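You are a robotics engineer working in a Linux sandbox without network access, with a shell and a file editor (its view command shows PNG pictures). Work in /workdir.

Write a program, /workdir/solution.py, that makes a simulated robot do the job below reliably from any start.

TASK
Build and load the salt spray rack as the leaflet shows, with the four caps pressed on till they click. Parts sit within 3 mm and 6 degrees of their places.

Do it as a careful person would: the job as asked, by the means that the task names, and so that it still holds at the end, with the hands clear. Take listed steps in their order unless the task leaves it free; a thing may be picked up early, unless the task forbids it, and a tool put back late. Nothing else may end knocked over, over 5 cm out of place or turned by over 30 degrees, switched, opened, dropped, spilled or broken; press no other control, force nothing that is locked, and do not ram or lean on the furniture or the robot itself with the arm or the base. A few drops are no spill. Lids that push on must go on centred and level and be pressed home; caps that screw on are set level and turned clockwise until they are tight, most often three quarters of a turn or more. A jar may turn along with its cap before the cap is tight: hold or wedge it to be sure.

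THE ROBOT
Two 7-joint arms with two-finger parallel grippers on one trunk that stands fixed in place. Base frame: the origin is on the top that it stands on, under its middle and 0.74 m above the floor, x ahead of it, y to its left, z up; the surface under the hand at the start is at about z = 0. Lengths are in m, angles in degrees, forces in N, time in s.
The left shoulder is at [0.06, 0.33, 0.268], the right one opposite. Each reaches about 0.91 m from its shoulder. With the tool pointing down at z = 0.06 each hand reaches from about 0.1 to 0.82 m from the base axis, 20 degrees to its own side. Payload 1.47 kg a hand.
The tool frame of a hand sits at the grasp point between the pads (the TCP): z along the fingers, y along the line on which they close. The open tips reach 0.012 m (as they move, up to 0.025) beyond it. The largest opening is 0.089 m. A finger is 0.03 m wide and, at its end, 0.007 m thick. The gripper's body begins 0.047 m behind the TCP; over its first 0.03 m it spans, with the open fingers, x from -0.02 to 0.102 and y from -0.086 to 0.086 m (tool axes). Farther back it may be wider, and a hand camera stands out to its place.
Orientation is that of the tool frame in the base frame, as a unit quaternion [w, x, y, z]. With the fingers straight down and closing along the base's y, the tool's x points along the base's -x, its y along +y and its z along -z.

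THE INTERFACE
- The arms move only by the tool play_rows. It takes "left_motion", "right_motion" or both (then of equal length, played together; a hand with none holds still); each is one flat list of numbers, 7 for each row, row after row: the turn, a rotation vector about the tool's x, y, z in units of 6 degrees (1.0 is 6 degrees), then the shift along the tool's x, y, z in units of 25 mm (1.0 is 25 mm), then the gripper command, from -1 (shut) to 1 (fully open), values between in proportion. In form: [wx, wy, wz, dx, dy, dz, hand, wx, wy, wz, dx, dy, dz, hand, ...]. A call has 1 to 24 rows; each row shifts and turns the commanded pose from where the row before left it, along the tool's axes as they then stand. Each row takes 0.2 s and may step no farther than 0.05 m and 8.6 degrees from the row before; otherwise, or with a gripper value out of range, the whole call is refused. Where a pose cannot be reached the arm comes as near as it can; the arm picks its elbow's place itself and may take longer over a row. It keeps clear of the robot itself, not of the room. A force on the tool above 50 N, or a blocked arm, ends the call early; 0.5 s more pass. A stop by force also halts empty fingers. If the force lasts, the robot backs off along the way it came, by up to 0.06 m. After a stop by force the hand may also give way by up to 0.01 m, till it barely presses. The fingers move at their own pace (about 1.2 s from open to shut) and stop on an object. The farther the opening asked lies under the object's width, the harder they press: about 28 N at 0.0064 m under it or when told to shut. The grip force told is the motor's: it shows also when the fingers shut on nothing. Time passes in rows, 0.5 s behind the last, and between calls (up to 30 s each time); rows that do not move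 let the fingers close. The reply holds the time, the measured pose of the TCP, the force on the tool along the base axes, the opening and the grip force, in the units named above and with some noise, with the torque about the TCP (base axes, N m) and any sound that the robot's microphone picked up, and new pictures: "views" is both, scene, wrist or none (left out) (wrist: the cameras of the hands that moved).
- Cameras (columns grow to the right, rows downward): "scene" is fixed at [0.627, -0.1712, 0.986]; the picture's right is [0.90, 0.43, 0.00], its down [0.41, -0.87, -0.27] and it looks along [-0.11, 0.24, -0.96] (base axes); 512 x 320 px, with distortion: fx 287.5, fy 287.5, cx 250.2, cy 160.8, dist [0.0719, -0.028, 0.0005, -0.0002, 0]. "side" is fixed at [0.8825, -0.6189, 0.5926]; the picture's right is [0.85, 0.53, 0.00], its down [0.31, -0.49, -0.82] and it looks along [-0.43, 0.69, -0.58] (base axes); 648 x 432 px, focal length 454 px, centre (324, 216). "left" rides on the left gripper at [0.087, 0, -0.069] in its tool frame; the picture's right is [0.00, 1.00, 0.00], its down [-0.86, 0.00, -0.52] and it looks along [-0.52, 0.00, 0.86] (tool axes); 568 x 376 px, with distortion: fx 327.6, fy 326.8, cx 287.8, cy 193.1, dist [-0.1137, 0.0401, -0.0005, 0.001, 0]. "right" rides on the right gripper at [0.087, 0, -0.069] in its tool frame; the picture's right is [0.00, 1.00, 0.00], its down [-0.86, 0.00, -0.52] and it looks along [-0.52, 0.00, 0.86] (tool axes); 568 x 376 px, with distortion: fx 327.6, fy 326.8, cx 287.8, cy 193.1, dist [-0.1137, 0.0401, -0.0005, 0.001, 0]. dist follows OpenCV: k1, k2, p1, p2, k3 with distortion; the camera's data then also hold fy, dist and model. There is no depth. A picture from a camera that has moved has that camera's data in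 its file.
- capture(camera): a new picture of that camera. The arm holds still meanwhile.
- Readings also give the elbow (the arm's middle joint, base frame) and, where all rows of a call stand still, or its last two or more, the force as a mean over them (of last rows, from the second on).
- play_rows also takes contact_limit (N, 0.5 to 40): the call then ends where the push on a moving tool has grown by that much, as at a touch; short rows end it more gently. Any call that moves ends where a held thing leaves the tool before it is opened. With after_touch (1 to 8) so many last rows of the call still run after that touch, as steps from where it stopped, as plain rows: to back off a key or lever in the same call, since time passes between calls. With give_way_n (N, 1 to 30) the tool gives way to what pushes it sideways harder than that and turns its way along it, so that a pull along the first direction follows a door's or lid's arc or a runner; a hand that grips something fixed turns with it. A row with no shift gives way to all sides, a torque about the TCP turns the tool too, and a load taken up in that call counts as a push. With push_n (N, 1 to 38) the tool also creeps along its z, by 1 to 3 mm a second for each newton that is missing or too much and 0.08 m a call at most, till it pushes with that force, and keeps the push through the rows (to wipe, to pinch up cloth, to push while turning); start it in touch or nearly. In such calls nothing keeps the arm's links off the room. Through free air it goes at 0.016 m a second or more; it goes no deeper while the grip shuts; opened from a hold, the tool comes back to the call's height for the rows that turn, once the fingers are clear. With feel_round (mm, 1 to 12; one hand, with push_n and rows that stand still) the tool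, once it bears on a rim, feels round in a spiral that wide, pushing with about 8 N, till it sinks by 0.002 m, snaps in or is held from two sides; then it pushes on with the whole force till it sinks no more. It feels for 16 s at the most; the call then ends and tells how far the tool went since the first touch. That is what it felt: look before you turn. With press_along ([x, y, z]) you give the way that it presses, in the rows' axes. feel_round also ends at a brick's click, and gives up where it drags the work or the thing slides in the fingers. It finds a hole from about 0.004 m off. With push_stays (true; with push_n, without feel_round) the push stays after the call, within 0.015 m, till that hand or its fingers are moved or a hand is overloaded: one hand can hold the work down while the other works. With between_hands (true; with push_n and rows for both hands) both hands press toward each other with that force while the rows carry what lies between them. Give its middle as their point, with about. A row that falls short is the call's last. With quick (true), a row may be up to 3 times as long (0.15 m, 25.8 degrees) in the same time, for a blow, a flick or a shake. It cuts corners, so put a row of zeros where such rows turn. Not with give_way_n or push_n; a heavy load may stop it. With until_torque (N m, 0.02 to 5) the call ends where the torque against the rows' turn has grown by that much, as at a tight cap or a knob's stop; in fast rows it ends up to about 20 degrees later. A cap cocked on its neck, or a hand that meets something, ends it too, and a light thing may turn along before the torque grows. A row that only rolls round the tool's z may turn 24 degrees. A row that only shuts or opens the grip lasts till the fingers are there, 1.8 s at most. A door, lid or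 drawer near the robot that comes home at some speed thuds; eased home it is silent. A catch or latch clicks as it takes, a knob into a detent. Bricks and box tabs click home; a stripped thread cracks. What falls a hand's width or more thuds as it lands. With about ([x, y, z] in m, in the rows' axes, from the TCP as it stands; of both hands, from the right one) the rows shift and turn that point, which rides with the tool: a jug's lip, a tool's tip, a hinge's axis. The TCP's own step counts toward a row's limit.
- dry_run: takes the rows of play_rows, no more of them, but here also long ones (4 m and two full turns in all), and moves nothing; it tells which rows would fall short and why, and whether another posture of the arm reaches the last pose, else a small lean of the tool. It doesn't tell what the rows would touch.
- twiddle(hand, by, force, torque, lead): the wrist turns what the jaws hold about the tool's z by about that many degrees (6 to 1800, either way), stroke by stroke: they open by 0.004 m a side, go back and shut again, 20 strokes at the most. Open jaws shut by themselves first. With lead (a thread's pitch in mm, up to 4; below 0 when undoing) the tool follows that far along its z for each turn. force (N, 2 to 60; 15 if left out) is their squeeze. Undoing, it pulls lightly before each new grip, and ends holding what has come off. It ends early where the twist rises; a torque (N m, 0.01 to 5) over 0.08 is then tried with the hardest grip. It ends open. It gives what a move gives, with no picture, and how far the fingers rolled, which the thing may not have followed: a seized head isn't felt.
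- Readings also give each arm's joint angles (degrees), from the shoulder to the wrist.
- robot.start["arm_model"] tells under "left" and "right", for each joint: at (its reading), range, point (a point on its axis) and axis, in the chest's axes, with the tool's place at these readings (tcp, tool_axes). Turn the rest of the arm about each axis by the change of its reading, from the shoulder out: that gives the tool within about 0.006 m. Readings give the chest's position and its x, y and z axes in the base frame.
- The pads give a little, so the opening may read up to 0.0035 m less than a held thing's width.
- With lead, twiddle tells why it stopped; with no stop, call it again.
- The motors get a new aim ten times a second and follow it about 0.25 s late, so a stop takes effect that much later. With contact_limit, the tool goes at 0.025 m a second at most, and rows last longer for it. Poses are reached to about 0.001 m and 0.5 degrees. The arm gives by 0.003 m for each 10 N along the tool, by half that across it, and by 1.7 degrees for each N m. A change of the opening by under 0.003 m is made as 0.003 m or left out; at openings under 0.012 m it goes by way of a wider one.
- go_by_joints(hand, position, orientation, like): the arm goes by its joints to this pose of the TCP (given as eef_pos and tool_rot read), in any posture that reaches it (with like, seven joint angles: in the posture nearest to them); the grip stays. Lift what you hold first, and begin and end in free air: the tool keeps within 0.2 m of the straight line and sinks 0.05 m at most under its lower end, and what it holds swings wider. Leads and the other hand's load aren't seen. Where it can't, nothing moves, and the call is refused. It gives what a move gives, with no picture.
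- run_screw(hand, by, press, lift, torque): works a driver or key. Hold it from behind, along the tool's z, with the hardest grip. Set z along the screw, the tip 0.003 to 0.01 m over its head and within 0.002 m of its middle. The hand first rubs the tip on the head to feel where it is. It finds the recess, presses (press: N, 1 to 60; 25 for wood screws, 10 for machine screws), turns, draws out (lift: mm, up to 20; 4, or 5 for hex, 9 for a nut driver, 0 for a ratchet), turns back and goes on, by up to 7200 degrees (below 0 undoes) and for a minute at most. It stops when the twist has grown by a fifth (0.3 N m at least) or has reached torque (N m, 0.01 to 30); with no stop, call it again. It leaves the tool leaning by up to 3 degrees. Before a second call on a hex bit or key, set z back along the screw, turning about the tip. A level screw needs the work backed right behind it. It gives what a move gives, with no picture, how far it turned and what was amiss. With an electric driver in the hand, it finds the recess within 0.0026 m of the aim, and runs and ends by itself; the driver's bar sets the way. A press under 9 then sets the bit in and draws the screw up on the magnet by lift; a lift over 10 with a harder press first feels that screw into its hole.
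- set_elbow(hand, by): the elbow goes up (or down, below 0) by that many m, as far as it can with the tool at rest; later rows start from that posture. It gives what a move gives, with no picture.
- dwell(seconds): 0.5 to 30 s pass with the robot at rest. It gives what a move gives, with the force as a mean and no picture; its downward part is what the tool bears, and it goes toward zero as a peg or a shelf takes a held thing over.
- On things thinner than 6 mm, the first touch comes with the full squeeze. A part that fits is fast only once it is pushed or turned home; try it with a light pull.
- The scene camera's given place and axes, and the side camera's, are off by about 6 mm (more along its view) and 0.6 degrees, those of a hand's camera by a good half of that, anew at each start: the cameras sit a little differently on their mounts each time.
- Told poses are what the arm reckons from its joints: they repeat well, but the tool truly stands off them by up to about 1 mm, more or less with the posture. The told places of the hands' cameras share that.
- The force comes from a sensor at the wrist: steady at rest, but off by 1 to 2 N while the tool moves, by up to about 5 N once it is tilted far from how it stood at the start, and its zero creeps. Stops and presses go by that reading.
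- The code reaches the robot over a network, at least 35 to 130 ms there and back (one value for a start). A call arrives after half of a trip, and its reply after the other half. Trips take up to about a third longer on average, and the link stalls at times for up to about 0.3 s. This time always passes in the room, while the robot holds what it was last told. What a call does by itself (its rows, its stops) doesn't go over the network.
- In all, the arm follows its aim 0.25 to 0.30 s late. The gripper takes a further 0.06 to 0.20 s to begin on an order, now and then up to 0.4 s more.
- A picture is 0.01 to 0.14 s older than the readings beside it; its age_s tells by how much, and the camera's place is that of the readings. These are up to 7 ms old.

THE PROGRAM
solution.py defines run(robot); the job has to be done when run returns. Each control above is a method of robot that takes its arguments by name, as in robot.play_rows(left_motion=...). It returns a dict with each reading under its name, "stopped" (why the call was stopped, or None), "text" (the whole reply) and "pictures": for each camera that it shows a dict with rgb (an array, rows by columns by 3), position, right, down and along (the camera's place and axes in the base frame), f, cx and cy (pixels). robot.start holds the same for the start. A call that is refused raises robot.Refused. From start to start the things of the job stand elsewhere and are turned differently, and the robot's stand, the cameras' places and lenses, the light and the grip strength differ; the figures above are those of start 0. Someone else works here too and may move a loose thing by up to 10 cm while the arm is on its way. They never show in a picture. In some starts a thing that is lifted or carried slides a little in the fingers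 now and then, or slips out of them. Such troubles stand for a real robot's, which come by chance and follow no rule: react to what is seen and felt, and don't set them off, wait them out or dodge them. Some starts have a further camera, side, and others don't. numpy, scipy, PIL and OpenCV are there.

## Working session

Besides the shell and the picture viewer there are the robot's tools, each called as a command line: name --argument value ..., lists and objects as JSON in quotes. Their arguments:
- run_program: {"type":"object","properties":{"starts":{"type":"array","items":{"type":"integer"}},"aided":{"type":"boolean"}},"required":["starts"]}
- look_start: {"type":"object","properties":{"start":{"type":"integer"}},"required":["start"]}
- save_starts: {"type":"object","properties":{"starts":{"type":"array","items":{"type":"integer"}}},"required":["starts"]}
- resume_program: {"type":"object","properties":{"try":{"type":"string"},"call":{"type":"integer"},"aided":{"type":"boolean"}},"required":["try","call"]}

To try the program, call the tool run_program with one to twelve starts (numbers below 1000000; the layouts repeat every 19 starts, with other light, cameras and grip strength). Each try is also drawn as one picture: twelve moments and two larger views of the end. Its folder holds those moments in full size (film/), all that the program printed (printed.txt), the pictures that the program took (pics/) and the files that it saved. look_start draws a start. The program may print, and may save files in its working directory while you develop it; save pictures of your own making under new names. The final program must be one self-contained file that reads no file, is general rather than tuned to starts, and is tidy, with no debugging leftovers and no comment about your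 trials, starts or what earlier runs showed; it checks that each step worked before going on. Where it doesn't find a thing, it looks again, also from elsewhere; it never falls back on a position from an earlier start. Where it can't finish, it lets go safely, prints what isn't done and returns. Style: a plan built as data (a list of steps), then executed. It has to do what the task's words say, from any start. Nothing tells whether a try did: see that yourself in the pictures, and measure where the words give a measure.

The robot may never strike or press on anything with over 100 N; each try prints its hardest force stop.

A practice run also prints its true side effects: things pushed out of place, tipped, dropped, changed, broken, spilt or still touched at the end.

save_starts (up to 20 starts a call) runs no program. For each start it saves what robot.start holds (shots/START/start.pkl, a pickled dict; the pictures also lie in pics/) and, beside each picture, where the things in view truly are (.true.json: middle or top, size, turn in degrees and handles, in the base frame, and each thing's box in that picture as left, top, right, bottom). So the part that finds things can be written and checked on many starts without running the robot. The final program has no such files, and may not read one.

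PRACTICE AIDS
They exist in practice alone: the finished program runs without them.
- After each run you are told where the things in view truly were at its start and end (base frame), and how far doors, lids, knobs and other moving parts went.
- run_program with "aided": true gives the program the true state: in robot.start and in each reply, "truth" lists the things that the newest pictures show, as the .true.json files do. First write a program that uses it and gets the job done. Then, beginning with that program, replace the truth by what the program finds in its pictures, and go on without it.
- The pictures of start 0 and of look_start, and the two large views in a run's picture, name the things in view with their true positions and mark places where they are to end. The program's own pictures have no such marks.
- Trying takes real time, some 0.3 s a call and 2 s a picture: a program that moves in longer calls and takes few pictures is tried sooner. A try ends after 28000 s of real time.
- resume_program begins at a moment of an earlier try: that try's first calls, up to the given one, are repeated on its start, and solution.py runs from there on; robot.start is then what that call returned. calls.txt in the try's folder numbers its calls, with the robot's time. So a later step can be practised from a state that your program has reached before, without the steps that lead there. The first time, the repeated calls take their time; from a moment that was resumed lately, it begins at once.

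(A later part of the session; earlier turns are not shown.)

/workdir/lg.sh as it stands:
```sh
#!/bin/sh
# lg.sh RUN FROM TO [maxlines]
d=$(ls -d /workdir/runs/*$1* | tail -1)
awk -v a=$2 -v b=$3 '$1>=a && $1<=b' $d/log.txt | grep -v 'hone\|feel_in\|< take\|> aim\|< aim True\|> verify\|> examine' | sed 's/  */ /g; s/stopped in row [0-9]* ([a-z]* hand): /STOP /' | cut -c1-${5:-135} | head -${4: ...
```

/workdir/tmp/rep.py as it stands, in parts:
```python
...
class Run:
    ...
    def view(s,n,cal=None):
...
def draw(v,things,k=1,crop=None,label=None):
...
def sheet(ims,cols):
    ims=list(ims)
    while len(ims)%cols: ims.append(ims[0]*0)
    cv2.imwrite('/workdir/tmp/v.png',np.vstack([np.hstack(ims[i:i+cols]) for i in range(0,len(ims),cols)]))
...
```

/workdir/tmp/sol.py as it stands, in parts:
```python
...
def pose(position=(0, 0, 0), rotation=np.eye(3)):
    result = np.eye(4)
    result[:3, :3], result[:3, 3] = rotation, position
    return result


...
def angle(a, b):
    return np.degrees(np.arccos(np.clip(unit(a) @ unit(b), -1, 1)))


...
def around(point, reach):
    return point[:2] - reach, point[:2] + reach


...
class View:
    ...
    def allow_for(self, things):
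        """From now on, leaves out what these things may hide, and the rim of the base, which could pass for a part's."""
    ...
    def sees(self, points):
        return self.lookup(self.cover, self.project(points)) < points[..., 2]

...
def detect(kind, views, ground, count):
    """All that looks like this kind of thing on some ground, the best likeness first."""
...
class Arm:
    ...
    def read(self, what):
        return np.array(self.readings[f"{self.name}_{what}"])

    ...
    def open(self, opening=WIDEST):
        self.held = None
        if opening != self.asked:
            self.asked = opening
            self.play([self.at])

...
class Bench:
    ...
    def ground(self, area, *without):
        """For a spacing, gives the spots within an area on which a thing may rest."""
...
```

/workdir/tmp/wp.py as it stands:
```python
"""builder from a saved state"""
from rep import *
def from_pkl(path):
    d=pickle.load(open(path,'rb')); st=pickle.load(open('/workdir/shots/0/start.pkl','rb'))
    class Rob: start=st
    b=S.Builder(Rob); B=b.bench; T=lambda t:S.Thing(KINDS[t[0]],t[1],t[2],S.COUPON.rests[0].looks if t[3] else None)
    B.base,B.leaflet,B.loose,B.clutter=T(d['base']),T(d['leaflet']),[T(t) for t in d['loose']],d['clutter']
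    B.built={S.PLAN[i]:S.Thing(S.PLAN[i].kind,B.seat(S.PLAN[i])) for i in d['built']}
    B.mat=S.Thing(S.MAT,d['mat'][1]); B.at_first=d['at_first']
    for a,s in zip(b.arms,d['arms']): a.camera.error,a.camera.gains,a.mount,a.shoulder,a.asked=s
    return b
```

run_program --starts '[152,155,158,161,164,167]' --aided true

```text
start 152: the program ran to its end; ended at 1179 s after 688 calls; force stops 1, the hardest at 60 N; side effects: none; picture: runs/021_start152/film.png
truly, at the start (base frame, m): steel coupon middle [0.395, 0.3, 0.045], turned 90.0 degrees; rack post middle [0.405, -0.18, 0.058], turned 90.0 degrees; rack post middle [0.405, -0.245, 0.058], turned 90.0 degrees; rack post middle [0.475, -0.18, 0.058], turned 90.0 degrees; rack post middle [0.475, -0.245, 0.058], turned 90.0 degrees; hanging rail middle [0.553, 0.0, 0.023], turned 90.0 degrees; yellow zinc specimen bolt middle [0.421, 0.175, 0.04], turned 109.0 degrees; black oxide specimen bolt middle [0.656, 0.204, 0.03], turned -18.0 degrees; hanging rail middle [0.615, 0.0, 0.023], turned 90.0 degrees; yellow zinc specimen bolt middle [0.335, 0.24, 0.03], turned -120.0 degrees; black oxide specimen bolt middle [0.535, 0.302, 0.04], turned 54.0 degrees; post cap middle [0.675, -0.273, 0.009], turned 25.0 degrees; post cap middle [0.627, -0.214, 0.019], turned 8.0 degrees; post cap middle [0.431, -0.318, 0.019], turned 105.0 degrees; post cap middle [0.504, -0.306, 0.019], turned 44.0 degrees; salt spray rack leaflet middle [0.241, -0.044, 0.133], turned 89.0 degrees
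truly, at the end (base frame, m): steel coupon middle [0.44, -0.002, 0.069], turned 90.0 degrees; rack post middle [0.395, -0.096, 0.068], turned 2.0 degrees; rack post middle [0.486, -0.14, 0.021], turned -99.0 degrees; rack post middle [0.484, -0.097, 0.068], turned 95.0 degrees; rack post middle [0.396, 0.094, 0.068], turned -124.0 degrees; hanging rail middle [0.554, 0.0, 0.023], turned 90.0 degrees; yellow zinc specimen bolt middle [0.421, 0.175, 0.04], turned 109.0 degrees; black oxide specimen bolt middle [0.656, 0.204, 0.03], turned -18.0 degrees; hanging rail middle [0.615, 0.0, 0.023], turned 90.0 degrees; yellow zinc specimen bolt middle [0.335, 0.24, 0.03], turned -120.0 degrees; black oxide specimen bolt middle [0.535, 0.302, 0.04], turned 54.0 degrees; post cap middle [0.675, -0.273, 0.009], turned 25.0 degrees; post cap middle [0.627, -0.214, 0.019], turned 8.0 degrees; post cap middle [0.431, -0.318, 0.019], turned 105.0 degrees; post cap middle [0.504, -0.306, 0.019], turned 44.0 degrees; blue t-shirt middle [0.288, -0.472, 0.044], its own corners (two of the hem, then the upper outer ends) [[0.28, -0.378, 0.003], [0.306, -0.482, 0.002], [0.159, -0.391, 0.012], [0.347, -0.403, 0.001]], the middle of its top edge [0.256, -0.582, 0.005], 12% lying open
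Not done (the fingers did not get hold of the post): far left post into the base; near rail onto its posts; far rail onto its posts; near right cap pressed on; near left cap pressed on; far right cap pressed on; far left cap pressed on; black bolt into the near rail; yellow bolt into the near rail; yellow bolt into the far rail; black bolt into the far rail
calls 688 pics 110 t 1179.2 real 1634 ['87:injected coupon', '119:the fingers did not get hold of the coupon', '146:the coupon left the fingers', '176:the fingers did not get hold of the coupon', '337:injected post', '455:the fingers did not get hold of the post', '478:the fingers did not get hold of the post', '500:the fingers did not get hold of the post', '519:the fingers did not get hold of the post', '541:the fingers did not get hold of the post', '561:the fingers did not get hold of the post', '583:the fingers did not get hold of the post']

start 155: the program ran to its end; ended at 1198 s after 854 calls; force stops 0; side effects: none; picture: runs/021_start155/film.png
truly, at the start (base frame, m): steel coupon middle [0.345, 0.25, 0.045], turned 90.0 degrees; rack post middle [0.355, -0.23, 0.058], turned 90.0 degrees; rack post middle [0.355, -0.295, 0.058], turned 90.0 degrees; rack post middle [0.425, -0.23, 0.058], turned 90.0 degrees; rack post middle [0.425, -0.295, 0.058], turned 90.0 degrees; hanging rail middle [0.503, -0.05, 0.023], turned 90.0 degrees; yellow zinc specimen bolt middle [0.425, 0.13, 0.04], turned 90.0 degrees; black oxide specimen bolt middle [0.278, 0.263, 0.03], turned 173.0 degrees; hanging rail middle [0.565, -0.05, 0.023], turned 90.0 degrees; yellow zinc specimen bolt middle [0.618, 0.115, 0.03], turned -56.0 degrees; black oxide specimen bolt middle [0.452,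 0.248, 0.04], turned -38.0 degrees; post cap middle [0.609, -0.245, 0.009], turned -12.0 degrees; post cap middle [0.614, -0.152, 0.009], turned -40.0 degrees; post cap middle [0.219, -0.353, 0.009], turned -162.0 degrees; post cap middle [0.613, -0.371, 0.011], turned 92.0 degrees; rack base middle [0.39, -0.05, 0.029], turned 90.0 degrees
truly, at the end (base frame, m): steel coupon middle [0.39, -0.051, 0.069], turned 90.0 degrees; rack post middle [0.345, -0.145, 0.068], turned 5.0 degrees; rack post middle [0.352, -0.12, 0.082], turned 150.0 degrees; rack post middle [0.345, 0.045, 0.068], turned 151.0 degrees; rack post middle [0.435, -0.145, 0.068], turned 37.0 degrees; hanging rail middle [0.503, -0.05, 0.023], turned 90.0 degrees; yellow zinc specimen bolt middle [0.425, 0.13, 0.04], turned 90.0 degrees; black oxide specimen bolt middle [0.278, 0.263, 0.03], turned 173.0 degrees; hanging rail middle [0.565, -0.05, 0.023], turned 90.0 degrees; yellow zinc specimen bolt middle [0.618, 0.115, 0.03], turned -56.0 degrees; black oxide specimen bolt middle [0.452, 0.248, 0.04], turned -38.0 degrees; post cap middle [0.609, -0.245, 0.009], turned -12.0 degrees; post cap middle [0.614, -0.152, 0.009], turned -40.0 degrees; post cap middle [0.219, -0.353, 0.009], turned -162.0 degrees; post cap middle [0.613, -0.371, 0.011], turned 92.0 degrees; blue t-shirt middle [0.238, -0.522, 0.044], its own corners (two of the hem, then the upper outer ends) [[0.23, -0.428, 0.003], [0.256, -0.532, 0.002], [0.109, -0.441, 0.012], [0.297, -0.453, 0.001]], the middle of its top edge [0.206, -0.632, 0.005], 12% lying open
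Not done (the post is not where it was): far left post into the base; near rail onto its posts; far rail onto its posts; near right cap pressed on; near left cap pressed on; far right cap pressed on; far left cap pressed on; black bolt into the near rail; yellow bolt into the near rail; yellow bolt into the far rail; black bolt into the far rail
calls 854 pics 183 t 1198.3 real 1714 ['167:injected post', '317:the post is not where it was', '355:the post is not where it was', '375:the post is not where it was', '419:the post is not where it was', '451:the post is not where it was', '487:the post is not where it was', '568:the post is not where it was', '597:the post is not where it was', '625:the post is not where it was', '713:the post is not where it was', '748:the post is not where it was']

start 158: the program ran to its end; ended at 603 s after 407 calls; force stops 0; side effects: none; picture: runs/021_start158/film.png
truly, at the start (base frame, m): steel coupon middle [0.395, 0.3, 0.045], turned 90.0 degrees; rack post middle [0.405, -0.18, 0.058], turned 90.0 degrees; rack post middle [0.405, -0.245, 0.058], turned 90.0 degrees; rack post middle [0.475, -0.18, 0.058], turned 90.0 degrees; rack post middle [0.475, -0.245, 0.058], turned 90.0 degrees; hanging rail middle [0.553, 0.0, 0.023], turned 90.0 degrees; yellow zinc specimen bolt middle [0.475, 0.18, 0.04], turned 90.0 degrees; black oxide specimen bolt middle [0.478, 0.341, 0.04], turned -108.0 degrees; hanging rail middle [0.615, 0.0, 0.023], turned 90.0 degrees; yellow zinc specimen bolt middle [0.321, 0.314, 0.03], turned 51.0 degrees; black oxide specimen bolt middle [0.591, 0.247, 0.04], turned 69.0 degrees; post cap middle [0.597, -0.257, 0.019], turned 133.0 degrees; post cap middle [0.381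, -0.282, 0.019], turned -96.0 degrees; post cap middle [0.602, -0.315, 0.019], turned -66.0 degrees; post cap middle [0.671, -0.122, 0.009], turned 86.0 degrees; salt spray rack leaflet middle [0.227, 0.004, 0.133], turned 97.0 degrees
truly, at the end (base frame, m): steel coupon middle [0.442, 0.0, 0.069], turned -90.0 degrees; rack post middle [0.395, -0.095, 0.068], turned 91.0 degrees; rack post middle [0.485, -0.095, 0.068], turned 104.0 degrees; rack post middle [0.485, 0.095, 0.068], turned -163.0 degrees; rack post middle [0.395, 0.095, 0.068], turned -90.0 degrees; hanging rail middle [0.553, 0.0, 0.023], turned 90.0 degrees; yellow zinc specimen bolt middle [0.475, 0.18, 0.04], turned 90.0 degrees; black oxide specimen bolt middle [0.478, 0.341, 0.04], turned -108.0 degrees; hanging rail middle [0.615, 0.0, 0.023], turned 90.0 degrees; yellow zinc specimen bolt middle [0.321, 0.314, 0.03], turned 51.0 degrees; black oxide specimen bolt middle [0.591, 0.247, 0.04], turned 69.0 degrees; post cap middle [0.597, -0.257, 0.019], turned 133.0 degrees; post cap middle [0.381, -0.282, 0.019], turned -96.0 degrees; post cap middle [0.602, -0.315, 0.019], turned -66.0 degrees; post cap middle [0.671, -0.122, 0.009], turned 86.0 degrees; rack base middle [0.44, 0.0, 0.029], turned 90.0 degrees
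enough
calls 407 pics 70 t 602.9 real 849 ['133:injected post', '177:there is no way to the place', '202:there is no way to the place', '224:there is no way to the place', '349:the post left the fingers']

start 161: the program ran to its end; ended at 723 s after 469 calls; force stops 0; side effects: none; picture: runs/021_start161/film.png
truly, at the start (base frame, m): steel coupon middle [0.345, 0.25, 0.045], turned 90.0 degrees; rack post middle [0.355, -0.23, 0.058], turned 90.0 degrees; rack post middle [0.355, -0.295, 0.058], turned 90.0 degrees; rack post middle [0.425, -0.23, 0.058], turned 90.0 degrees; rack post middle [0.425, -0.295, 0.058], turned 90.0 degrees; hanging rail middle [0.503, -0.05, 0.023], turned 90.0 degrees; yellow zinc specimen bolt middle [0.425, 0.13, 0.04], turned 90.0 degrees; black oxide specimen bolt middle [0.274, 0.29, 0.03], turned -36.0 degrees; hanging rail middle [0.565, -0.05, 0.023], turned 90.0 degrees; yellow zinc specimen bolt middle [0.557, 0.102, 0.04], turned 38.0 degrees; black oxide specimen bolt middle [0.561, 0.2, 0.04], turned 110.0 degrees; post cap middle [0.617, -0.28, 0.009], turned 145.0 degrees; post cap middle [0.608, -0.201, 0.009], turned -135.0 degrees; post cap middle [0.528, -0.377, 0.019], turned -169.0 degrees; post cap middle [0.507, -0.249, 0.019], turned -33.0 degrees; rack base middle [0.39, -0.05, 0.029], turned 90.0 degrees
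truly, at the end (base frame, m): steel coupon middle [0.389, -0.05, 0.069], turned 90.0 degrees; rack post middle [0.344, -0.145, 0.068], turned 94.0 degrees; rack post middle [0.435, -0.145, 0.068], turned 68.0 degrees; rack post middle [0.435, 0.045, 0.068], turned -109.0 degrees; rack post middle [0.345, 0.045, 0.068], turned -112.0 degrees; hanging rail middle [0.503, -0.05, 0.023], turned 90.0 degrees; yellow zinc specimen bolt middle [0.425, 0.13, 0.04], turned 90.0 degrees; black oxide specimen bolt middle [0.274, 0.29, 0.03], turned -36.0 degrees; hanging rail middle [0.565, -0.05, 0.023], turned 90.0 degrees; yellow zinc specimen bolt middle [0.557, 0.102, 0.04], turned 38.0 degrees; black oxide specimen bolt middle [0.561, 0.2, 0.04], turned 110.0 degrees; post cap middle [0.617, -0.28, 0.009], turned 145.0 degrees; post cap middle [0.608, -0.201, 0.009], turned -135.0 degrees; post cap middle [0.528, -0.377, 0.019], turned -169.0 degrees; post cap middle [0.507, -0.249, 0.019], turned -33.0 degrees; rack base middle [0.39, -0.05, 0.029], turned 90.0 degrees
enough
calls 469 pics 90 t 722.9 real 1010 ['154:injected post', '248:injected post', '322:the post is not where it was']

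start 164: the program ran to its end; ended at 1580 s after 1080 calls; force stops 0; side effects: none; picture: runs/021_start164/film.png
truly, at the start (base frame, m): steel coupon middle [0.445, 0.25, 0.045], turned 90.0 degrees; rack post middle [0.455, -0.23, 0.058], turned 90.0 degrees; rack post middle [0.455, -0.295, 0.058], turned 90.0 degrees; rack post middle [0.525, -0.23, 0.058], turned 90.0 degrees; rack post middle [0.525, -0.295, 0.058], turned 90.0 degrees; hanging rail middle [0.603, -0.05, 0.023], turned 90.0 degrees; yellow zinc specimen bolt middle [0.525, 0.13, 0.04], turned 90.0 degrees; black oxide specimen bolt middle [0.431, 0.134, 0.04], turned 35.0 degrees; hanging rail middle [0.665, -0.05, 0.023], turned 90.0 degrees; yellow zinc specimen bolt middle [0.58, 0.165, 0.04], turned -119.0 degrees; black oxide specimen bolt middle [0.451, 0.18, 0.04], turned -170.0 degrees; post cap middle [0.648, -0.243, 0.019], turned -173.0 degrees; post cap middle [0.536, -0.357, 0.019], turned 67.0 degrees; post cap middle [0.457, -0.34, 0.019], turned 41.0 degrees; post cap middle [0.722, 0.051, 0.009], turned 50.0 degrees; salt spray rack leaflet middle [0.286, -0.042, 0.133], turned 89.0 degrees
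truly, at the end (base frame, m): steel coupon middle [0.49, -0.049, 0.069], turned 90.0 degrees; rack post middle [0.445, -0.145, 0.068], turned 78.0 degrees; rack post middle [0.415, -0.123, 0.041], turned -34.0 degrees; rack post middle [0.445, 0.045, 0.068], turned -119.0 degrees; rack post middle [0.535, -0.144, 0.068], turned 11.0 degrees; hanging rail middle [0.603, -0.05, 0.023], turned 90.0 degrees; yellow zinc specimen bolt middle [0.525, 0.13, 0.04], turned 90.0 degrees; black oxide specimen bolt middle [0.431, 0.134, 0.04], turned 35.0 degrees; hanging rail middle [0.665, -0.05, 0.023], turned 90.0 degrees; yellow zinc specimen bolt middle [0.58, 0.165, 0.04], turned -119.0 degrees; black oxide specimen bolt middle [0.451, 0.18, 0.04], turned -170.0 degrees; post cap middle [0.648, -0.243, 0.019], turned -173.0 degrees; post cap middle [0.536, -0.357, 0.019], turned 67.0 degrees; post cap middle [0.457, -0.34, 0.019], turned 41.0 degrees; post cap middle [0.722, 0.051, 0.009], turned 50.0 degrees; blue t-shirt middle [0.338, -0.522, 0.044], its own corners (two of the hem, then the upper outer ends) [[0.33, -0.428, 0.003], [0.356, -0.532, 0.002], [0.209, -0.441, 0.012], [0.397, -0.453, 0.001]], the middle of its top edge [0.306, -0.632, 0.005], 12% lying open
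Not done (the post is not where it was): far left post into the base; near rail onto its posts; far rail onto its posts; near right cap pressed on; near left cap pressed on; far right cap pressed on; far left cap pressed on; black bolt into the near rail; yellow bolt into the near rail; yellow bolt into the far rail; black bolt into the far rail
calls 1080 pics 196 t 1579.6 real 1925 ['223:injected post', '529:injected post', '656:injected post', '690:the post is not where it was', '730:the fingers did not get hold of the post', '811:the fingers did not get hold of the post', '826:the post has moved', '839:the post is not where it was', '865:the post is not where it was', '914:the fingers did not get hold of the post', '929:the post has moved', '949:the post has moved']

start 167: the program ran to its end; ended at 403 s after 279 calls; force stops 0; side effects: none; picture: runs/021_start167/film.png
truly, at the start (base frame, m): steel coupon middle [0.345, 0.25, 0.045], turned 90.0 degrees; rack post middle [0.355, -0.23, 0.058], turned 90.0 degrees; rack post middle [0.355, -0.295, 0.058], turned 90.0 degrees; rack post middle [0.425, -0.23, 0.058], turned 90.0 degrees; rack post middle [0.425, -0.295, 0.058], turned 90.0 degrees; hanging rail middle [0.503, -0.05, 0.023], turned 90.0 degrees; yellow zinc specimen bolt middle [0.425, 0.13, 0.04], turned 90.0 degrees; black oxide specimen bolt middle [0.269, 0.213, 0.03], turned 120.0 degrees; hanging rail middle [0.565, -0.05, 0.023], turned 90.0 degrees; yellow zinc specimen bolt middle [0.336, 0.175, 0.04], turned -1.0 degrees; black oxide specimen bolt middle [0.273, 0.28, 0.03], turned -149.0 degrees; post cap middle [0.257, -0.354, 0.009], turned -44.0 degrees; post cap middle [0.625, -0.261, 0.009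], turned 52.0 degrees; post cap middle [0.557, -0.334, 0.019], turned 0.0 degrees; post cap middle [0.62, -0.186, 0.009], turned 128.0 degrees; rack base middle [0.39, -0.05, 0.029], turned 90.0 degrees
truly, at the end (base frame, m): steel coupon middle [0.39, -0.05, 0.069], turned 90.0 degrees; rack post middle [0.345, -0.145, 0.068], turned 97.0 degrees; rack post middle [0.345, 0.045, 0.068], turned -117.0 degrees; rack post middle [0.435, -0.145, 0.068], turned 95.0 degrees; rack post middle [0.435, 0.045, 0.068], turned 108.0 degrees; hanging rail middle [0.503, -0.05, 0.023], turned 90.0 degrees; yellow zinc specimen bolt middle [0.425, 0.13, 0.04], turned 90.0 degrees; black oxide specimen bolt middle [0.269, 0.213, 0.03], turned 120.0 degrees; hanging rail middle [0.565, -0.05, 0.023], turned 90.0 degrees; yellow zinc specimen bolt middle [0.336, 0.175, 0.04], turned -1.0 degrees; black oxide specimen bolt middle [0.273, 0.28, 0.03], turned -149.0 degrees; post cap middle [0.257, -0.354, 0.009], turned -44.0 degrees; post cap middle [0.625, -0.261, 0.009], turned 52.0 degrees; post cap middle [0.557, -0.334, 0.019], turned 0.0 degrees; post cap middle [0.62, -0.186, 0.009], turned 128.0 degrees; rack base middle [0.39, -0.05, 0.029], turned 90.0 degrees
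enough
calls 279 pics 51 t 403.0 real 634 ['222:injected post']
```

```bash
cd /workdir; ./lg.sh 021_start152 337 505 70 170 | grep -v "carry_rack\|> insert\|< insert\|> lower\|< lower\|sight\|> mend"
```

```text
 337 INJECTED DROP post [401.6 -99.3 178. ]
 337 !! insert injected post
 338 > hunt post [395.9 95.1 177.4]
 352 adopt post[ 475. -179.4 56.6] t0 s0.83 | post[ 474.8 -244.5 57. ] t0 s0.82
 352 adopt UNMATCHED TRUTH [ 486. -140. 21.] t90
 362 adopt post[ 475. -179.4 56.6] t0 s0.83 | post[ 474.8 -244.5 57. ] t0 s0.82 | post[ 486.1 -139.3 20.7] t90 s0.92
 362 > inspect
 362 > find_rack
 375 track base [v365, v372, v375] d[-0.6 0.2 -0.1] r[-0.1 0.1 0.1] s0.88
 375 < find_rack [v365, v372, v375] 
 375 > attempt near left post into the base
 381 < examine post[ 474.9 -244.8 57. ] t0 s0.92
 381 > take near left post into the base post[ 474.9 -244.8 57. ] t0 s0.92
 381 choose_grasp 0.5 right top/0 c0.0 open38
 385 track post [v385] d[-0.4 0.3 0.2] r[-0. 0. 2.4] s0.93
 390 . r [ 474.8 -244.8 86.8] F [0.3, -0.8, 0.3] w 0.0385 
 392 close_on True right top/0 w22.1 F28.2 off[-0.5 -0.2 0.1] tw51
 398 track post [v398] d[-0.1 0.5 0.4] r[ 0.3 -0.8 0. ] s0.77
 399 . r [394.1 96.5 116.8] F [0.2, -0.6, 0.0] w 0.0221 
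 404 . r [394.8 95.3 108.6] F [1.0, -2.6, -0.4] w 0.0221 STOP the force on the to
 405 . r [396.4 96.5 97.2] F [-10.4, 0.2, 6.7] w 0.0221 
 406 . r [396.2 96.5 97.2] F [0.1, -0.9, 0.2] w 0.0221 STOP the force on the to
 409 > attempt far right post into the base
 415 < examine post[ 474.9 -179.5 57.3] t0 s0.97
 415 > take far right post into the base post[ 474.9 -179.5 57.3] t0 s0.97
 415 choose_grasp 0.5 right top/0 c0.0 open38
 419 track post [v419] d[ 0.1 -0.2 0.2] r[-0. -0. 2.1] s0.95
 421 . r [ 474.9 -179.8 87.3] F [0.0, -0.7, 0.4] w 0.038 
 423 close_on True right top/0 w21.6 F27.8 off[ 0.1 -0.4 0.1] tw49
 429 track post [v429] d[ 0.1 0.2 -0.7] r[-0.1 -0.3 -0. ] s1.00
 430 . r [484.9 -93.8 115.7] F [0.1, -1.0, -0.1] w 0.0216 
 432 . r [484.9 -94.5 109.8] F [-0.4, -1.8, -0.5] w 0.0216 STOP the force on the to
 433 . r [486.3 -98.4 98.4] F [-0.7, -1.4, 8.7] w 0.0216 
 434 . r [486.4 -98. 98.4] F [-0.1, -1.0, 0.3] w 0.0216 STOP the force on the to
 437 > attempt far left post into the base
 445 < examine post[ 485.4 -139.3 21.8] t90 s0.87
 445 > take far left post into the base post[ 485.4 -139.3 21.8] t90 s0.87
 445 choose_grasp 14.2 right spare/-12 c1.7 open30
 449 track post [v449] d[-0.1 -0.1 0.1] r[-0. -0.1 -0.3] s0.87
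 454 . r [ 509.5 -149. 51.2] F [0.9, -2.2, 1.6] w 0.0299 STOP the force on the to
 455 !! take the fingers did not get hold of the post
 455 > attempt far left post into the base
 467 < examine post[ 485.5 -139.4 21.5] t91 s0.98
 467 > take far left post into the base post[ 485.5 -139.4 21.5] t91 s0.98
 467 choose_grasp 17.3 right spare/-12 c1.7 open30
 472 track post [v472] d[-0.8 0.3 0.1] r[-0. -0.1 -0.8] s0.85
 477 . r [ 509.4 -148.7 51.3] F [0.5, -2.6, 2.9] w 0.0299 STOP the force on the to
 478 !! take the fingers did not get hold of the post
```

```bash
cd /workdir && ./lg.sh 021_start155 167 380 70 220 | grep -v "carry_rack\|> insert\|< insert\|> lower\|< lower\|sight\|> mend\|track\|close_on\|  *\. [lr]"
```

```text
 167 INJECTED DROP post [ 349.3 -120.3 178. ]
 167 !! insert injected post
 168 > hunt post [345.9 45.3 178.7]
 179 adopt post[ 424.6 -230. 57.2] t0 s0.80 | post[ 424.4 -294.5 56.2] t0 s0.72
 179 adopt UNMATCHED TRUTH [ 352. -120. 82.] t0
 190 adopt post[ 424.6 -230. 57.2] t0 s0.80 | post[ 424.4 -294.5 56.2] t0 s0.72
 190 adopt UNMATCHED TRUTH [ 352. -120. 82.] t0
 227 adopt post[ 424.6 -230. 57.2] t0 s0.80 | post[ 424.4 -294.5 56.2] t0 s0.72 | post[346. 267.3 20.4] t90 s0.37
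 227 adopt UNMATCHED TRUTH [ 352. -120. 82.] t0
 227 > inspect
 227 > find_rack
 241 < find_rack [v234, v238, v241] 
 241 > attempt near left post into the base
 247 < examine post[ 424.6 -230. 57.7] t0 s0.89
 247 > take near left post into the base post[ 424.6 -230. 57.7] t0 s0.89
 247 choose_grasp 0.4 right top/0 c0.0 open38
 273 > attempt far right post into the base
 279 < examine post[ 424.7 -294.9 57.7] t0 s0.88
 279 > take far right post into the base post[ 424.7 -294.9 57.7] t0 s0.88
 279 choose_grasp 0.4 right top/0 c0.0 open38
 305 > attempt far left post into the base
 317 !! examine the post is not where it was
 317 > hunt post [346. 267.3 20.4]
 327 adopt post none
 327 adopt UNMATCHED TRUTH [ 352. -120. 82.] t0
 331 dry left hand would fall short: row 11, 12, 13, 14 (row 11: the arm would meet the robot's body; short by 0.015 m and 21.0 degrees; no clear posture reaches the last pose from here)
 332 dry left hand would fall short: row 11, 12, 13, 14 (row 11: the arm would meet the robot's body; short by 0.015 m and 21.0 degrees; no clear posture reaches the last pose from here)
 333 dry left hand would fall short: row 11, 12, 13, 14 (row 11: the arm would meet the robot's body; short by 0.015 m and 21.0 degrees; no clear posture reaches the last pose from here)
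 334 dry left hand would fall short: row 12, 13, 14, 15 (row 12: the arm would meet the robot's body; short by 0.021 m and 31.0 degrees; no clear posture reaches the last pose from here)
 334 travel NO WAY left P[100.1 374.6 258.5]
 335 dry left hand would fall short: row 10, 11, 12 (row 10: the arm would meet the robot's body; short by 0.006 m and 7.0 degrees; no clear posture reaches the last pose from here)
 336 dry left hand would fall short: row 10, 11, 12 (row 10: the arm would meet the robot's body; short by 0.006 m and 7.0 degrees; no clear posture reaches the last pose from here)
 337 dry left hand would fall short: row 10, 11, 12 (row 10: the arm would meet the robot's body; short by 0.006 m and 7.0 degrees; no clear posture reaches the last pose from here)
 338 dry left hand would fall short: row 13, 14 (row 13: the arm would meet the robot's body; short by 0.025 m and 14.0 degrees; no clear posture reaches the last pose from here)
 338 travel NO WAY left P[126.8 400.1 270.4]
 345 adopt post[345.9 233.7 16.9] t91 s0.31
 345 adopt UNMATCHED TRUTH [ 352. -120. 82.] t0
 345 > attempt far left post into the base
 355 !! examine the post is not where it was
```

```bash
cd /workdir && ./lg.sh 021_start164 656 960 70 200 | grep -v "carry_rack\|> insert\|< insert\|> lower\|< lower\|sight\|> mend\|dry\|NO WAY\|> attempt\|> take"; cat > tmp/t33.py <<'E'
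from rep import *
o=[]
for run,ns,c in (('021_start152',(441,445,449),(.486,-.14,.021)),('021_start155',None,(.352,-.12,.082)),('021_start164',None,(.415,-.123,.041))):
    R=Run(run)
    if ns is None:
        lo=168 if '155' in run else 657
        ns=[n for n in sorted(R.files) if n>lo and R.view(n).sees(np.array([c]))[0]][:3] if 0 else []
        for n in sorted(R.files):
            if n>lo and len(ns)<3 and R.view(n).sees(np.array([c]))[0]: ns.append(n)
    else: ns=[min(R.files,key=lambda k:abs(k-n)) for n in ns]
    for n in ns:
        v=R.view(n); d=np.linalg.norm(v.pose[:3,3]-c)
        o.append(draw(v,[t for t in v.things if t.kind is S.POST],d/0.16,(c,420,290),f'{run[-3:]} {n}'))
sheet(o,3)
E
cd tmp; python3 t33.py
```

```text
 656 INJECTED DROP post [ 534.8 -144.7 118. ]
 656 !! insert injected post
 657 > hunt post [ 535.2 -144.1 117.9]
 667 adopt post[446. 233.5 19.8] t90 s0.33 | post[ 508.3 -142.3 45.7] t90 s0.95
 667 adopt UNMATCHED TRUTH [ 415. -123. 41.] t121
 667 > inspect
 667 > find_rack
 677 track base [v670, v674, v677] d[ 1. -0.2 0.3] r[-0. 0.1 0.1] s0.68
 677 < find_rack [v670, v674, v677] 
 680 set_elbow right
 690 !! examine the post is not where it was
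 690 > hunt post [446. 233.5 19.8]
 702 adopt post[ 508.3 -142.3 45.7] t90 s0.95 | post[443.1 234.1 17.2] t90 s0.34
 702 adopt UNMATCHED TRUTH [ 415. -123. 41.] t121
 707 set_elbow left
 717 < examine post[444.2 228.7 16.2] t90 s0.32
 717 choose_grasp 3.6 left foot/0 c0.0 open38
 721 track post [v721] d[-1.6 2. 0. ] r[ 0. 0. -1.2] s0.48
 726 . l [442.3 249.4 35.1] F [-0.4, -0.3, -0.2] w 0.0385 
 728 close_on False left foot/0 w16.1 F27.5 off[1.1 1.8 0.3] tw78
 730 !! take the fingers did not get hold of the post
 739 < examine post[ 508.2 -142.4 45. ] t90 s0.94
 739 choose_grasp 4.4 right foot/0 c0.0 open38
 743 track post [v743] d[-1.2 -0.3 0.1] r[-0. -0. 0.] s1.00
 748 . r [ 525. -142.9 63.4] F [-0.2, 0.1, -0.1] w 0.0385 
 750 close_on True right foot/0 w21.6 F28.0 off[ 0.1 0.3 -0.4] tw24
 751 > hand_over right far right post into the base
 757 track post [v757] d[ 0.1 0.2 -0.6] r[-0. 1.1 -0.1] s0.92
 763 . l [553. 305.9 198.2] F [-0.3, -0.1, 0.1] w 0.0341 
 765 close_on True left top/0 w22.0 F28.3 off[ 0.6 -0.2 -0.4] tw29
 770 < hand_over left 
 774 track post [v774] d[ 0. -0. -1.3] r[-0.2 -0.8 -0. ] s0.84
 775 . l [ 535.2 -143.6 117.4] F [-0.1, -0.2, -0.2] w 0.022 
 780 . l [ 534.5 -144.7 98.6] F [-0.8, 0.2, 0.4] w 0.022 STOP the force on the to
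 796 set_elbow left
 797 < examine post[444.3 233.9 17.1] t90 s0.26
 797 choose_grasp 5.6 left foot/0 c0.0 open38
 802 track post [v802] d[-1.8 -0. 0. ] r[ 0. -0. -2.2] s0.44
 807 . l [442.3 252.7 35.9] F [-0.7, -0.2, 0.0] w 0.0376 
 809 close_on False left foot/0 w16.1 F27.7 off[0.7 1.7 0.4] tw79
 811 !! take the fingers did not get hold of the post
 821 < examine post[443.5 230.2 16.4] t90 s0.29
 821 choose_grasp 7.1 left spare/0 c0.5 open38
 826 track post [v826] d[-0.5 1.3 -0. ] r[0. 0. 1.] s0.33
 826 !! take the post has moved
```

View /workdir/tmp/v.png

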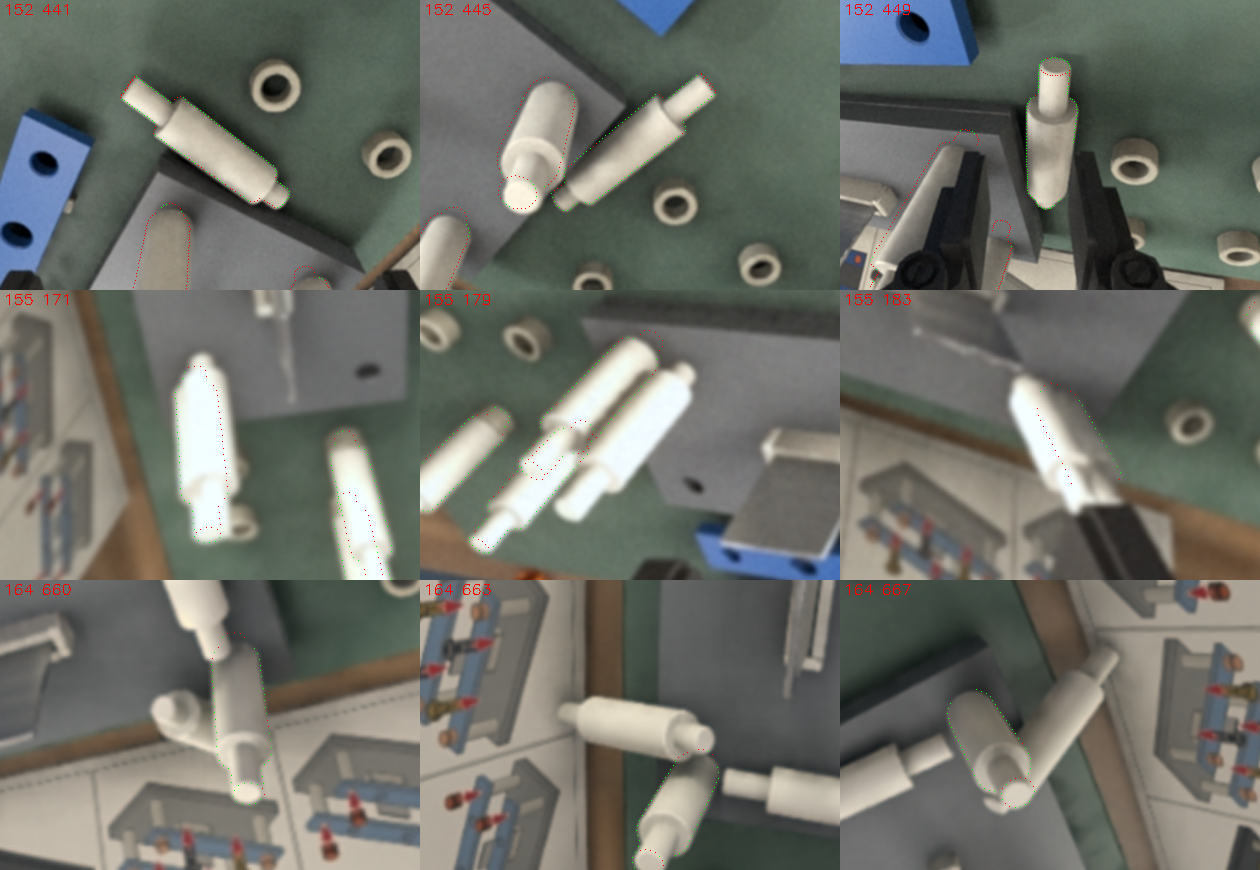

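```bash
cd /workdir && for f in runs/*/log.txt; do python3 - "$f" <<'E'
import sys,re
L=open(sys.argv[1]).read().split('\n')
for i,l in enumerate(L):
    if '!!' in l and 'left the fingers' in l:
        tk=[x for x in L[:i] if '> take' in x][-1:]
        co=[x for x in L[:i] if 'close_on' in x][-1:]
        h=[x for x in L[i:i+12] if '> hunt' in x][:1]
        a=[x for x in L[i:i+40] if 'adopt' in x and 'UNM' not in x][:1]
        f=lambda s: re.sub(r'\s+',' ',s[0]) if s else ''
        print(sys.argv[1][5:-8],f([l])[:50],'|',re.sub(r'.*?(\[.*?\]).*',r'\1',f(tk)),f(co)[:34],'|',re.sub(r'.*?(\[.*?\]).*',r'\1',f(h)),'|',f(a)[-45:])
E
done; ./lg.sh 021_start152 86 200 40 150 | grep -v "> mend\|> attempt\|> take"; grep -n "force stop\|50 N\|above" runs/021_start152/log.txt | head -5
```

```text
009_start58  370 !! insert the rail left the fingers | [614.4 -50.6 22.7]  366 close_on True right top/0 w34 | [615.4 -49.1 135.1] |  380 adopt rail[613.4 -50.6 23.3] t0 s0.96
009_start58  626 !! insert the cap left the fingers | [541.3 0.3 19.3]  622 close_on True left top/0 w21. | [538.8 1. 138.7] |  637 adopt cap[563.4 1.8 19.5] t0 s0.92
009_start63  382 !! insert the cap left the fingers | [ 381.6 -281.5 17.7]  377 close_on True right top/0 w21 | [ 391.7 -132.1 155.2] | ] t0 s0.92 | cap[ 367. -166.4 20.2] t90 s0.70
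009_start63  709 !! set_down the cap left the fingers | [555.7 -0.6 20.8]  705 close_on True right spare/0 w | [555.7 -0.1 141.1] |  721 adopt cap[560.4 -3.6 20.6] t90 s0.95
018_start118  686 !! take the black bolt left the fingers | [656.7 187.1 30.7]  685 close_on True left top/0 w24. | [655.5 187.4 60.8] |  697 adopt black bolt none
018_start119  319 !! insert the cap left the fingers | [ 373.1 -414.9 18.1]  315 close_on True right top/0 w21 | [ 395.1 -194.6 159.4] |  t3 s0.98 | cap[ 267.5 -336.8 11.2] t90 s0.40
019_start139  158 !! set_down the coupon left the fingers | [420.7 268. 21. ]  152 close_on False right top/0 w0 | [382.6 212. 143. ] |  169 adopt coupon[246. 203.5 34.3] t0 s0.41
019_start142  224 !! set_down the coupon left the fingers | [422.8 258. 11.6]  221 close_on True left spare/0 w7 | [421.5 261.6 37.3] |  235 adopt coupon[421.7 258.1 12.1] t90 s0.76
019_start151  754 !! take the yellow bolt left the fingers | [338.7 93.7 18.6]  753 close_on True left spare/0 w5 | [337.8 92.6 32.5] |  adopt yellow bolt[343.2 92.8 21.4] t85 s0.75
021_start152  146 !! hand_over the coupon left the fingers | [498.3 41.2 35.6]  143 close_on True left foot/0 w49 | [514.3 -10.8 104.3] |  157 adopt coupon[501.8 38. 36.1] t90 s0.67
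021_start158  349 !! insert the post left the fingers | [ 560.6 -199. 58.1]  346 close_on True right top/0 w21 | [ 536. -100. 177.5] |  362 adopt post[ 546.4 -141.5 57.6] t0 s0.96
 87 INJECTED DROP coupon [439.6 0.6 165. ]
 87 !! insert injected coupon
 88 > hunt coupon [440.3 0.2 166.1]
 99 adopt coupon[504. 36.4 36. ] t91 s0.76
 105 < examine coupon[502.9 36. 35.8] t88 s0.65
 105 choose_grasp 7.3 right foot/0 c0.7 open66
 110 track coupon [v110] d[-0.5 -0.3 -0.1] r[-0. 0.1 -0.1] s0.83
 115 . r [489.6 35.3 55.3] F [0.4, 0.1, -0.3] w 0.066 
 116 . r [492.3 34.2 61.1] F [1.4, -2.6, 9.0] w 0.0 
 117 . r [492.2 34.4 61.1] F [1.3, -2.6, 8.9] w 0.0 
 117 close_on False right foot/0 w0.0 F22.1 off[-2.5 0.1 5.6] tw37
 119 !! take the fingers did not get hold of the coupon
 123 set_elbow right
 130 < examine coupon[498.3 41.2 35.6] t92 s0.86
 130 choose_grasp 7.7 left foot/0 c0.7 open66
 136 track coupon [v136] d[-1.2 -1.1 -0.1] r[ 0. -0. 0.1] s0.76
 141 . l [486.1 36.3 55.8] F [-0.1, 0.1, 0.1] w 0.066 
 143 close_on True left foot/0 w49.9 F26.9 off[ 0.3 -0.6 2. ] tw-52
 144 > hand_over left coupon into the slot
 146 . l [503.3 -14.5 126.8] F [0.2, 0.3, 0.2] w 0.0216 STOP the held thing left 
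 146 !! hand_over the coupon left the fingers
 147 > hunt coupon [514.3 -10.8 104.3]
 157 adopt coupon[501.8 38. 36.1] t90 s0.67
 163 < examine coupon[501.3 37.8 35.7] t89 s0.78
 163 choose_grasp 8.4 left foot/0 c0.7 open66
 167 track coupon [v167] d[ 0.2 -0.7 -0.2] r[0.1 0. 0. ] s0.87
 172 . l [489.7 34.4 55.3] F [-0.5, 0.0, 0.1] w 0.066 
 173 . l [491.5 33.4 62.5] F [0.5, -0.3, 2.6] w 0.0088 STOP the force on the too
 174 close_on False left foot/0 w0.0 F21.8 off[-2.1 -1.3 6.1] tw-50
 176 !! take the fingers did not get hold of the coupon
```

```bash
cd /workdir/tmp && cat > t34.py <<'E'
from wp import *
import time
def test(kind,run,pk,groups,truth,reach=0.14):
    R=Run(run); b=from_pkl(R.d+'/'+pk); B=b.bench
    for ns in groups:
        vs=[R.view(n) for n in ns]
        B.loose=[t for t in B.loose if t.score>0.45]
        for v in vs: v.allow_for(B.things)
        t0=time.time()
        f=S.detect(kind,vs,B.ground(S.around(np.array(truth)/1e3,reach)),4)
        print(run,ns[:3],len(ns),f'{time.time()-t0:.0f}s',[f"{np.round(t.position*1e3)} t{S.angle(t.axis,S.Z):.0f} s{t.score:.2f}"+('X' if any(map(t.overlaps,B.things)) else '') for t in f[:3]],'truth',truth)
def groups(run,lo,hi):
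    ns=[n for n in sorted(Run(run).files) if lo<n<=hi]; return [g for g in (ns[:3],ns[3:6],ns[6:16]) if g]
if __name__=='__main__':
    test(S.POST,'021_start155','b_0241.pkl',groups('021_start155',167,227),(352,-120,82))
    test(S.POST,'021_start164','b_0677.pkl',groups('021_start164',656,667)+groups('021_start164',667,677),(415,-123,41))
    test(S.POST,'021_start152','b_0375.pkl',groups('021_start152',337,362),(486,-140,21))
E
ls ../runs/021_start164/b_06* ../runs/021_start155/b_02*; OMP_NUM_THREADS=1 python3 t34.py
```

```text
../runs/021_start155/b_0241.pkl
../runs/021_start155/b_0273.pkl
../runs/021_start164/b_0603.pkl
../runs/021_start164/b_0634.pkl
../runs/021_start164/b_0677.pkl
021_start155 [171, 176, 179] 3 0s ['[ 354. -252.   21.] t90 s0.32', '[ 335. -156.   45.] t90 s0.06X'] truth (352, -120, 82)
021_start155 [183, 186, 190] 3 0s ['[ 351. -120.   82.] t0 s0.23', '[ 379. -149.   44.] t90 s0.03X'] truth (352, -120, 82)
021_start155 [196, 199, 202] 10 2s ['[ 351. -120.   82.] t0 s0.28', '[ 353. -147.   82.] t0 s0.04X'] truth (352, -120, 82)
021_start164 [660, 663, 667] 3 0s ['[437.   6.  45.] t90 s0.12X', '[ 436. -105.   45.] t90 s0.06X'] truth (415, -123, 41)
021_start164 [670, 674, 677] 3 0s ['[ 423. -122.   44.] t90 s0.48'] truth (415, -123, 41)
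021_start152 [343, 346, 352] 3 1s ['[488. -71.  44.] t90 s0.05'] truth (486, -140, 21)
021_start152 [355, 358, 362] 3 0s ['[ 487. -115.   46.] t90 s0.13'] truth (486, -140, 21)
```

```bash
cd /workdir && ./lg.sh 021_start152 200 436 200 150 | grep  "carry_rack\|track base\|find_rack\|F \[.*[0-9][0-9]\.[0-9]\|sight\|!!" | head -40; echo; ./lg.sh 021_start158 133 260 60 190 | grep -v "> mend\|> attempt\|> take\|  *\. [lr]"
```

```text
 253 carry_rack base[439.8 0.7 22. ] t0 s0.61 by [0.2 0.1 0. ] yaw -0.09
 264 carry_rack base[439.7 0.8 22. ] t0 s0.61 by [-0.1 0.1 0. ] yaw -0.10
 279 sight coupon into the slot [] coupon[439.7 0.8 69. ] t0 s0.00 off [0. 0. 0.]
 285 sight coupon into the slot [v282, v285] coupon[439.5 0.2 69.1] t0 s0.89 off [-0.3 -0.6 0.1]
 307 carry_rack base[440.2 0.4 22. ] t0 s0.61 by [ 0.4 -0.4 0. ] yaw -0.10
 316 sight near right post into the base [v316] post[394.7 -94.3 68.1] t0 s0.93 off [-0.3 0.2 0.1]
 337 !! insert injected post
 362 > find_rack
 375 track base [v365, v372, v375] d[-0.6 0.2 -0.1] r[-0.1 0.1 0.1] s0.88
 375 carry_rack base[439.6 0.6 22. ] t0 s0.61 by [-0.6 0.2 -0.1] yaw 0.01
 375 < find_rack [v365, v372, v375] 
 375 sight coupon into the slot [v365, v372, v375] coupon[439.6 0.3 68.6] t0 s0.92 off [-0. -0.3 -0.4]
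 375 sight near right post into the base [v365, v372, v375] post[394.7 -94.4 67.9] t0 s0.93 off [ 0.1 0. -0.1]
 398 carry_rack base[439.8 1. 22. ] t0 s0.61 by [0.1 0.4 0. ] yaw 0.01
 405 . r [396.4 96.5 97.2] F [-10.4, 0.2, 6.7] w 0.0221 
 409 sight near left post into the base [v409] post[394.1 95.7 68. ] t0 s0.91 off [-0.6 -0.3 0. ]
 429 carry_rack base[439.9 0.6 22. ] t0 s0.61 by [ 0.1 -0.4 -0. ] yaw 0.01

 133 INJECTED DROP post [395. -94.8 87. ]
 134 > hunt post [395.1 -94.8 86.9]
 144 adopt post[ 474.9 -179.8 57.4] t0 s0.84 | post[ 405. -244.8 56.6] t0 s0.79 | post[ 474.9 -244.6 56.3] t0 s0.78 | post[394.7 -94.9 80.8] t0 s0.60
 144 adopt UNMATCHED TRUTH [395. -95. 68.] t0
 144 > inspect
 144 > find_rack
 156 track base [v147, v150, v156] d[-0.4 0.1 0.1] r[-0.1 -0. -0. ] s0.76
 156 carry_rack base[439.7 0.2 22. ] t0 s0.58 by [-0.4 0.1 0.1] yaw -0.07
 156 < find_rack [v147, v150, v156] 
 156 sight coupon into the slot [v147, v150, v156] coupon[441.8 -0.7 69.4] t4 s0.85 off [ 2.2 -0.9 0.4]
 165 < examine post[ 405. -244.7 57.5] t0 s0.96
 165 choose_grasp 0.4 right top/0 c0.0 open38
 169 track post [v169] d[-0.1 -0. 0.3] r[ 0. -0.1 1.4] s0.92
 176 close_on True right top/0 w21.8 F28.2 off[-0.3 0.2 -0.4] tw-28
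 177 > insert right near right post into the base
 177 travel NO WAY right P[394.8 -94.9 147.3]
 177 travel NO WAY right P[394.8 -94.9 147.3]
 177 travel NO WAY right P[394.7 -95. 147.3]
 177 travel NO WAY right P[394.6 -95. 147.3]
 177 !! insert there is no way to the place
 177 > set_down right
 190 < examine post[ 474.6 -180. 57.8] t0 s0.92
 190 choose_grasp 0.5 right top/0 c0.0 open38
 194 track post [v194] d[0.3 0.5 0.2] r[ 0. -0.1 1.5] s0.94
 201 close_on True right top/0 w21.8 F27.8 off[ 0. 0.2 -0.5] tw-19
 202 > insert right near right post into the base
 202 travel NO WAY right P[394.5 -94.7 147.2]
 202 travel NO WAY right P[394.5 -94.7 147.2]
 202 travel NO WAY right P[394.5 -94.7 147.2]
 202 travel NO WAY right P[394.6 -94.7 147.2]
 202 !! insert there is no way to the place
 202 > set_down right
 215 < examine post[ 475.1 -244.6 57.9] t0 s0.95
 215 choose_grasp 0.5 right top/0 c0.0 open38
 219 track post [v219] d[ 0.4 -0.3 0.2] r[-0.1 0. 1.1] s0.96
 223 close_on True right top/0 w21.8 F28.2 off[-0.6 0. -0.1] tw53
 224 > insert right near right post into the base
 224 travel NO WAY right P[395.1 -95. 147.6]
 224 travel NO WAY right P[395. -95.2 147.6]
 224 travel NO WAY right P[394.9 -95.3 147.6]
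 224 travel NO WAY right P[394.7 -95.3 147.6]
 224 !! insert there is no way to the place
 224 > set_down right
```

```bash
cd /workdir && grep -n "stopped in row" runs/021_start152/log.txt | sed 's/  */ /g' | cut -c1-170 | awk 'NR<=40' | grep -v "grew\|has grown" | head -30; grep -i "stop\|N$" runs/021_start152/calls.txt | head
```

```text
60: 146 . l [503.3 -14.5 126.8] F [0.2, 0.3, 0.2] w 0.0216 stopped in row 3 (left hand): the held thing left 
73: 173 . l [491.5 33.4 62.5] F [0.5, -0.3, 2.6] w 0.0088 stopped in row 1 (left hand): the force on the too
88: 205 . l [491.3 332.6 33.6] F [-0.7, -0.1, 1.1] w 0.0499 stopped in row 9 (left hand): the force on the too
115: 258 . r [439.6 0.4 116.1] F [0.3, -0.9, 0.0] w 0.0029 stopped in row 5 (right hand): the force on the to
126: 270 . r [439.1 0.5 116.3] F [0.2, -0.9, 0.1] w 0.0029 stopped in row 5 (right hand): the force on the to
133: 277 . r [439.5 -1. 106.2] F [1.1, -0.8, -0.8] w 0.0029 stopped in row 9 (right hand): the force on the to
159: 313 . r [396.4 -95.2 100.7] F [0.2, -1.2, 0.1] w 0.0216 stopped in row 9 (right hand): the force on the to
211: 404 . r [394.8 95.3 108.6] F [1.0, -2.6, -0.4] w 0.0221 stopped in row 6 (right hand): the force on the to
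215: 406 . r [396.2 96.5 97.2] F [0.1, -0.9, 0.2] w 0.0221 stopped in row 3 (right hand): the force on the to
240: 432 . r [484.9 -94.5 109.8] F [-0.4, -1.8, -0.5] w 0.0216 stopped in row 5 (right hand): the force on the to
244: 434 . r [486.4 -98. 98.4] F [-0.1, -1.0, 0.3] w 0.0216 stopped in row 3 (right hand): the force on the to
257: 454 . r [ 509.5 -149. 51.2] F [0.9, -2.2, 1.6] w 0.0299 stopped in row 1 (right hand): the force on the to
267: 477 . r [ 509.4 -148.7 51.3] F [0.5, -2.6, 2.9] w 0.0299 stopped in row 1 (right hand): the force on the to
277: 499 . r [ 508.5 -148.2 51.2] F [0.8, -1.5, 1.8] w 0.0385 stopped in row 1 (right hand): the force on the to
287: 518 . r [ 508.8 -148.6 51.5] F [1.4, -2.0, 2.6] w 0.0304 stopped in row 1 (right hand): the force on the to
297: 540 . r [ 509.1 -149.2 51.2] F [1.3, -1.5, 2.0] w 0.0296 stopped in row 1 (right hand): the force on the to
307: 560 . r [ 508.9 -149.5 50.8] F [0.1, -1.4, 2.1] w 0.0299 stopped in row 1 (right hand): the force on the to
317: 582 . r [ 508.8 -148.7 51.6] F [-0.7, -2.0, 3.9] w 0.0304 stopped in row 1 (right hand): the force on the to
328: 603 . r [ 509.1 -148.4 52.7] F [0.6, -1.6, 2.3] w 0.0296 stopped in row 1 (right hand): the force on the to
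338: 622 . r [ 509.3 -148.4 51.3] F [0.5, -1.4, 4.8] w 0.0296 stopped in row 1 (right hand): the force on the to
348: 641 . r [ 508.1 -148.2 51.9] F [0.0, -2.2, 3.5] w 0.0296 stopped in row 1 (right hand): the force on the to
358: 662 . r [ 504.7 -147.5 53.1] F [-0.2, -2.3, 2.7] w 0.0291 stopped in row 1 (right hand): the force on the to
368: 684 . r [ 509. -149.1 50.8] F [0.1, -1.4, 3.0] w 0.0296 stopped in row 1 (right hand): the force on the to
1 0.1 s dry_run
4 7.4 s dry_run
8 14.2 s dry_run
11 16.2 s dry_run
14 19.8 s dry_run
18 26.7 s dry_run
21 29.6 s dry_run
24 36.1 s dry_run
27 38.9 s dry_run
30 41.0 s dry_run
```

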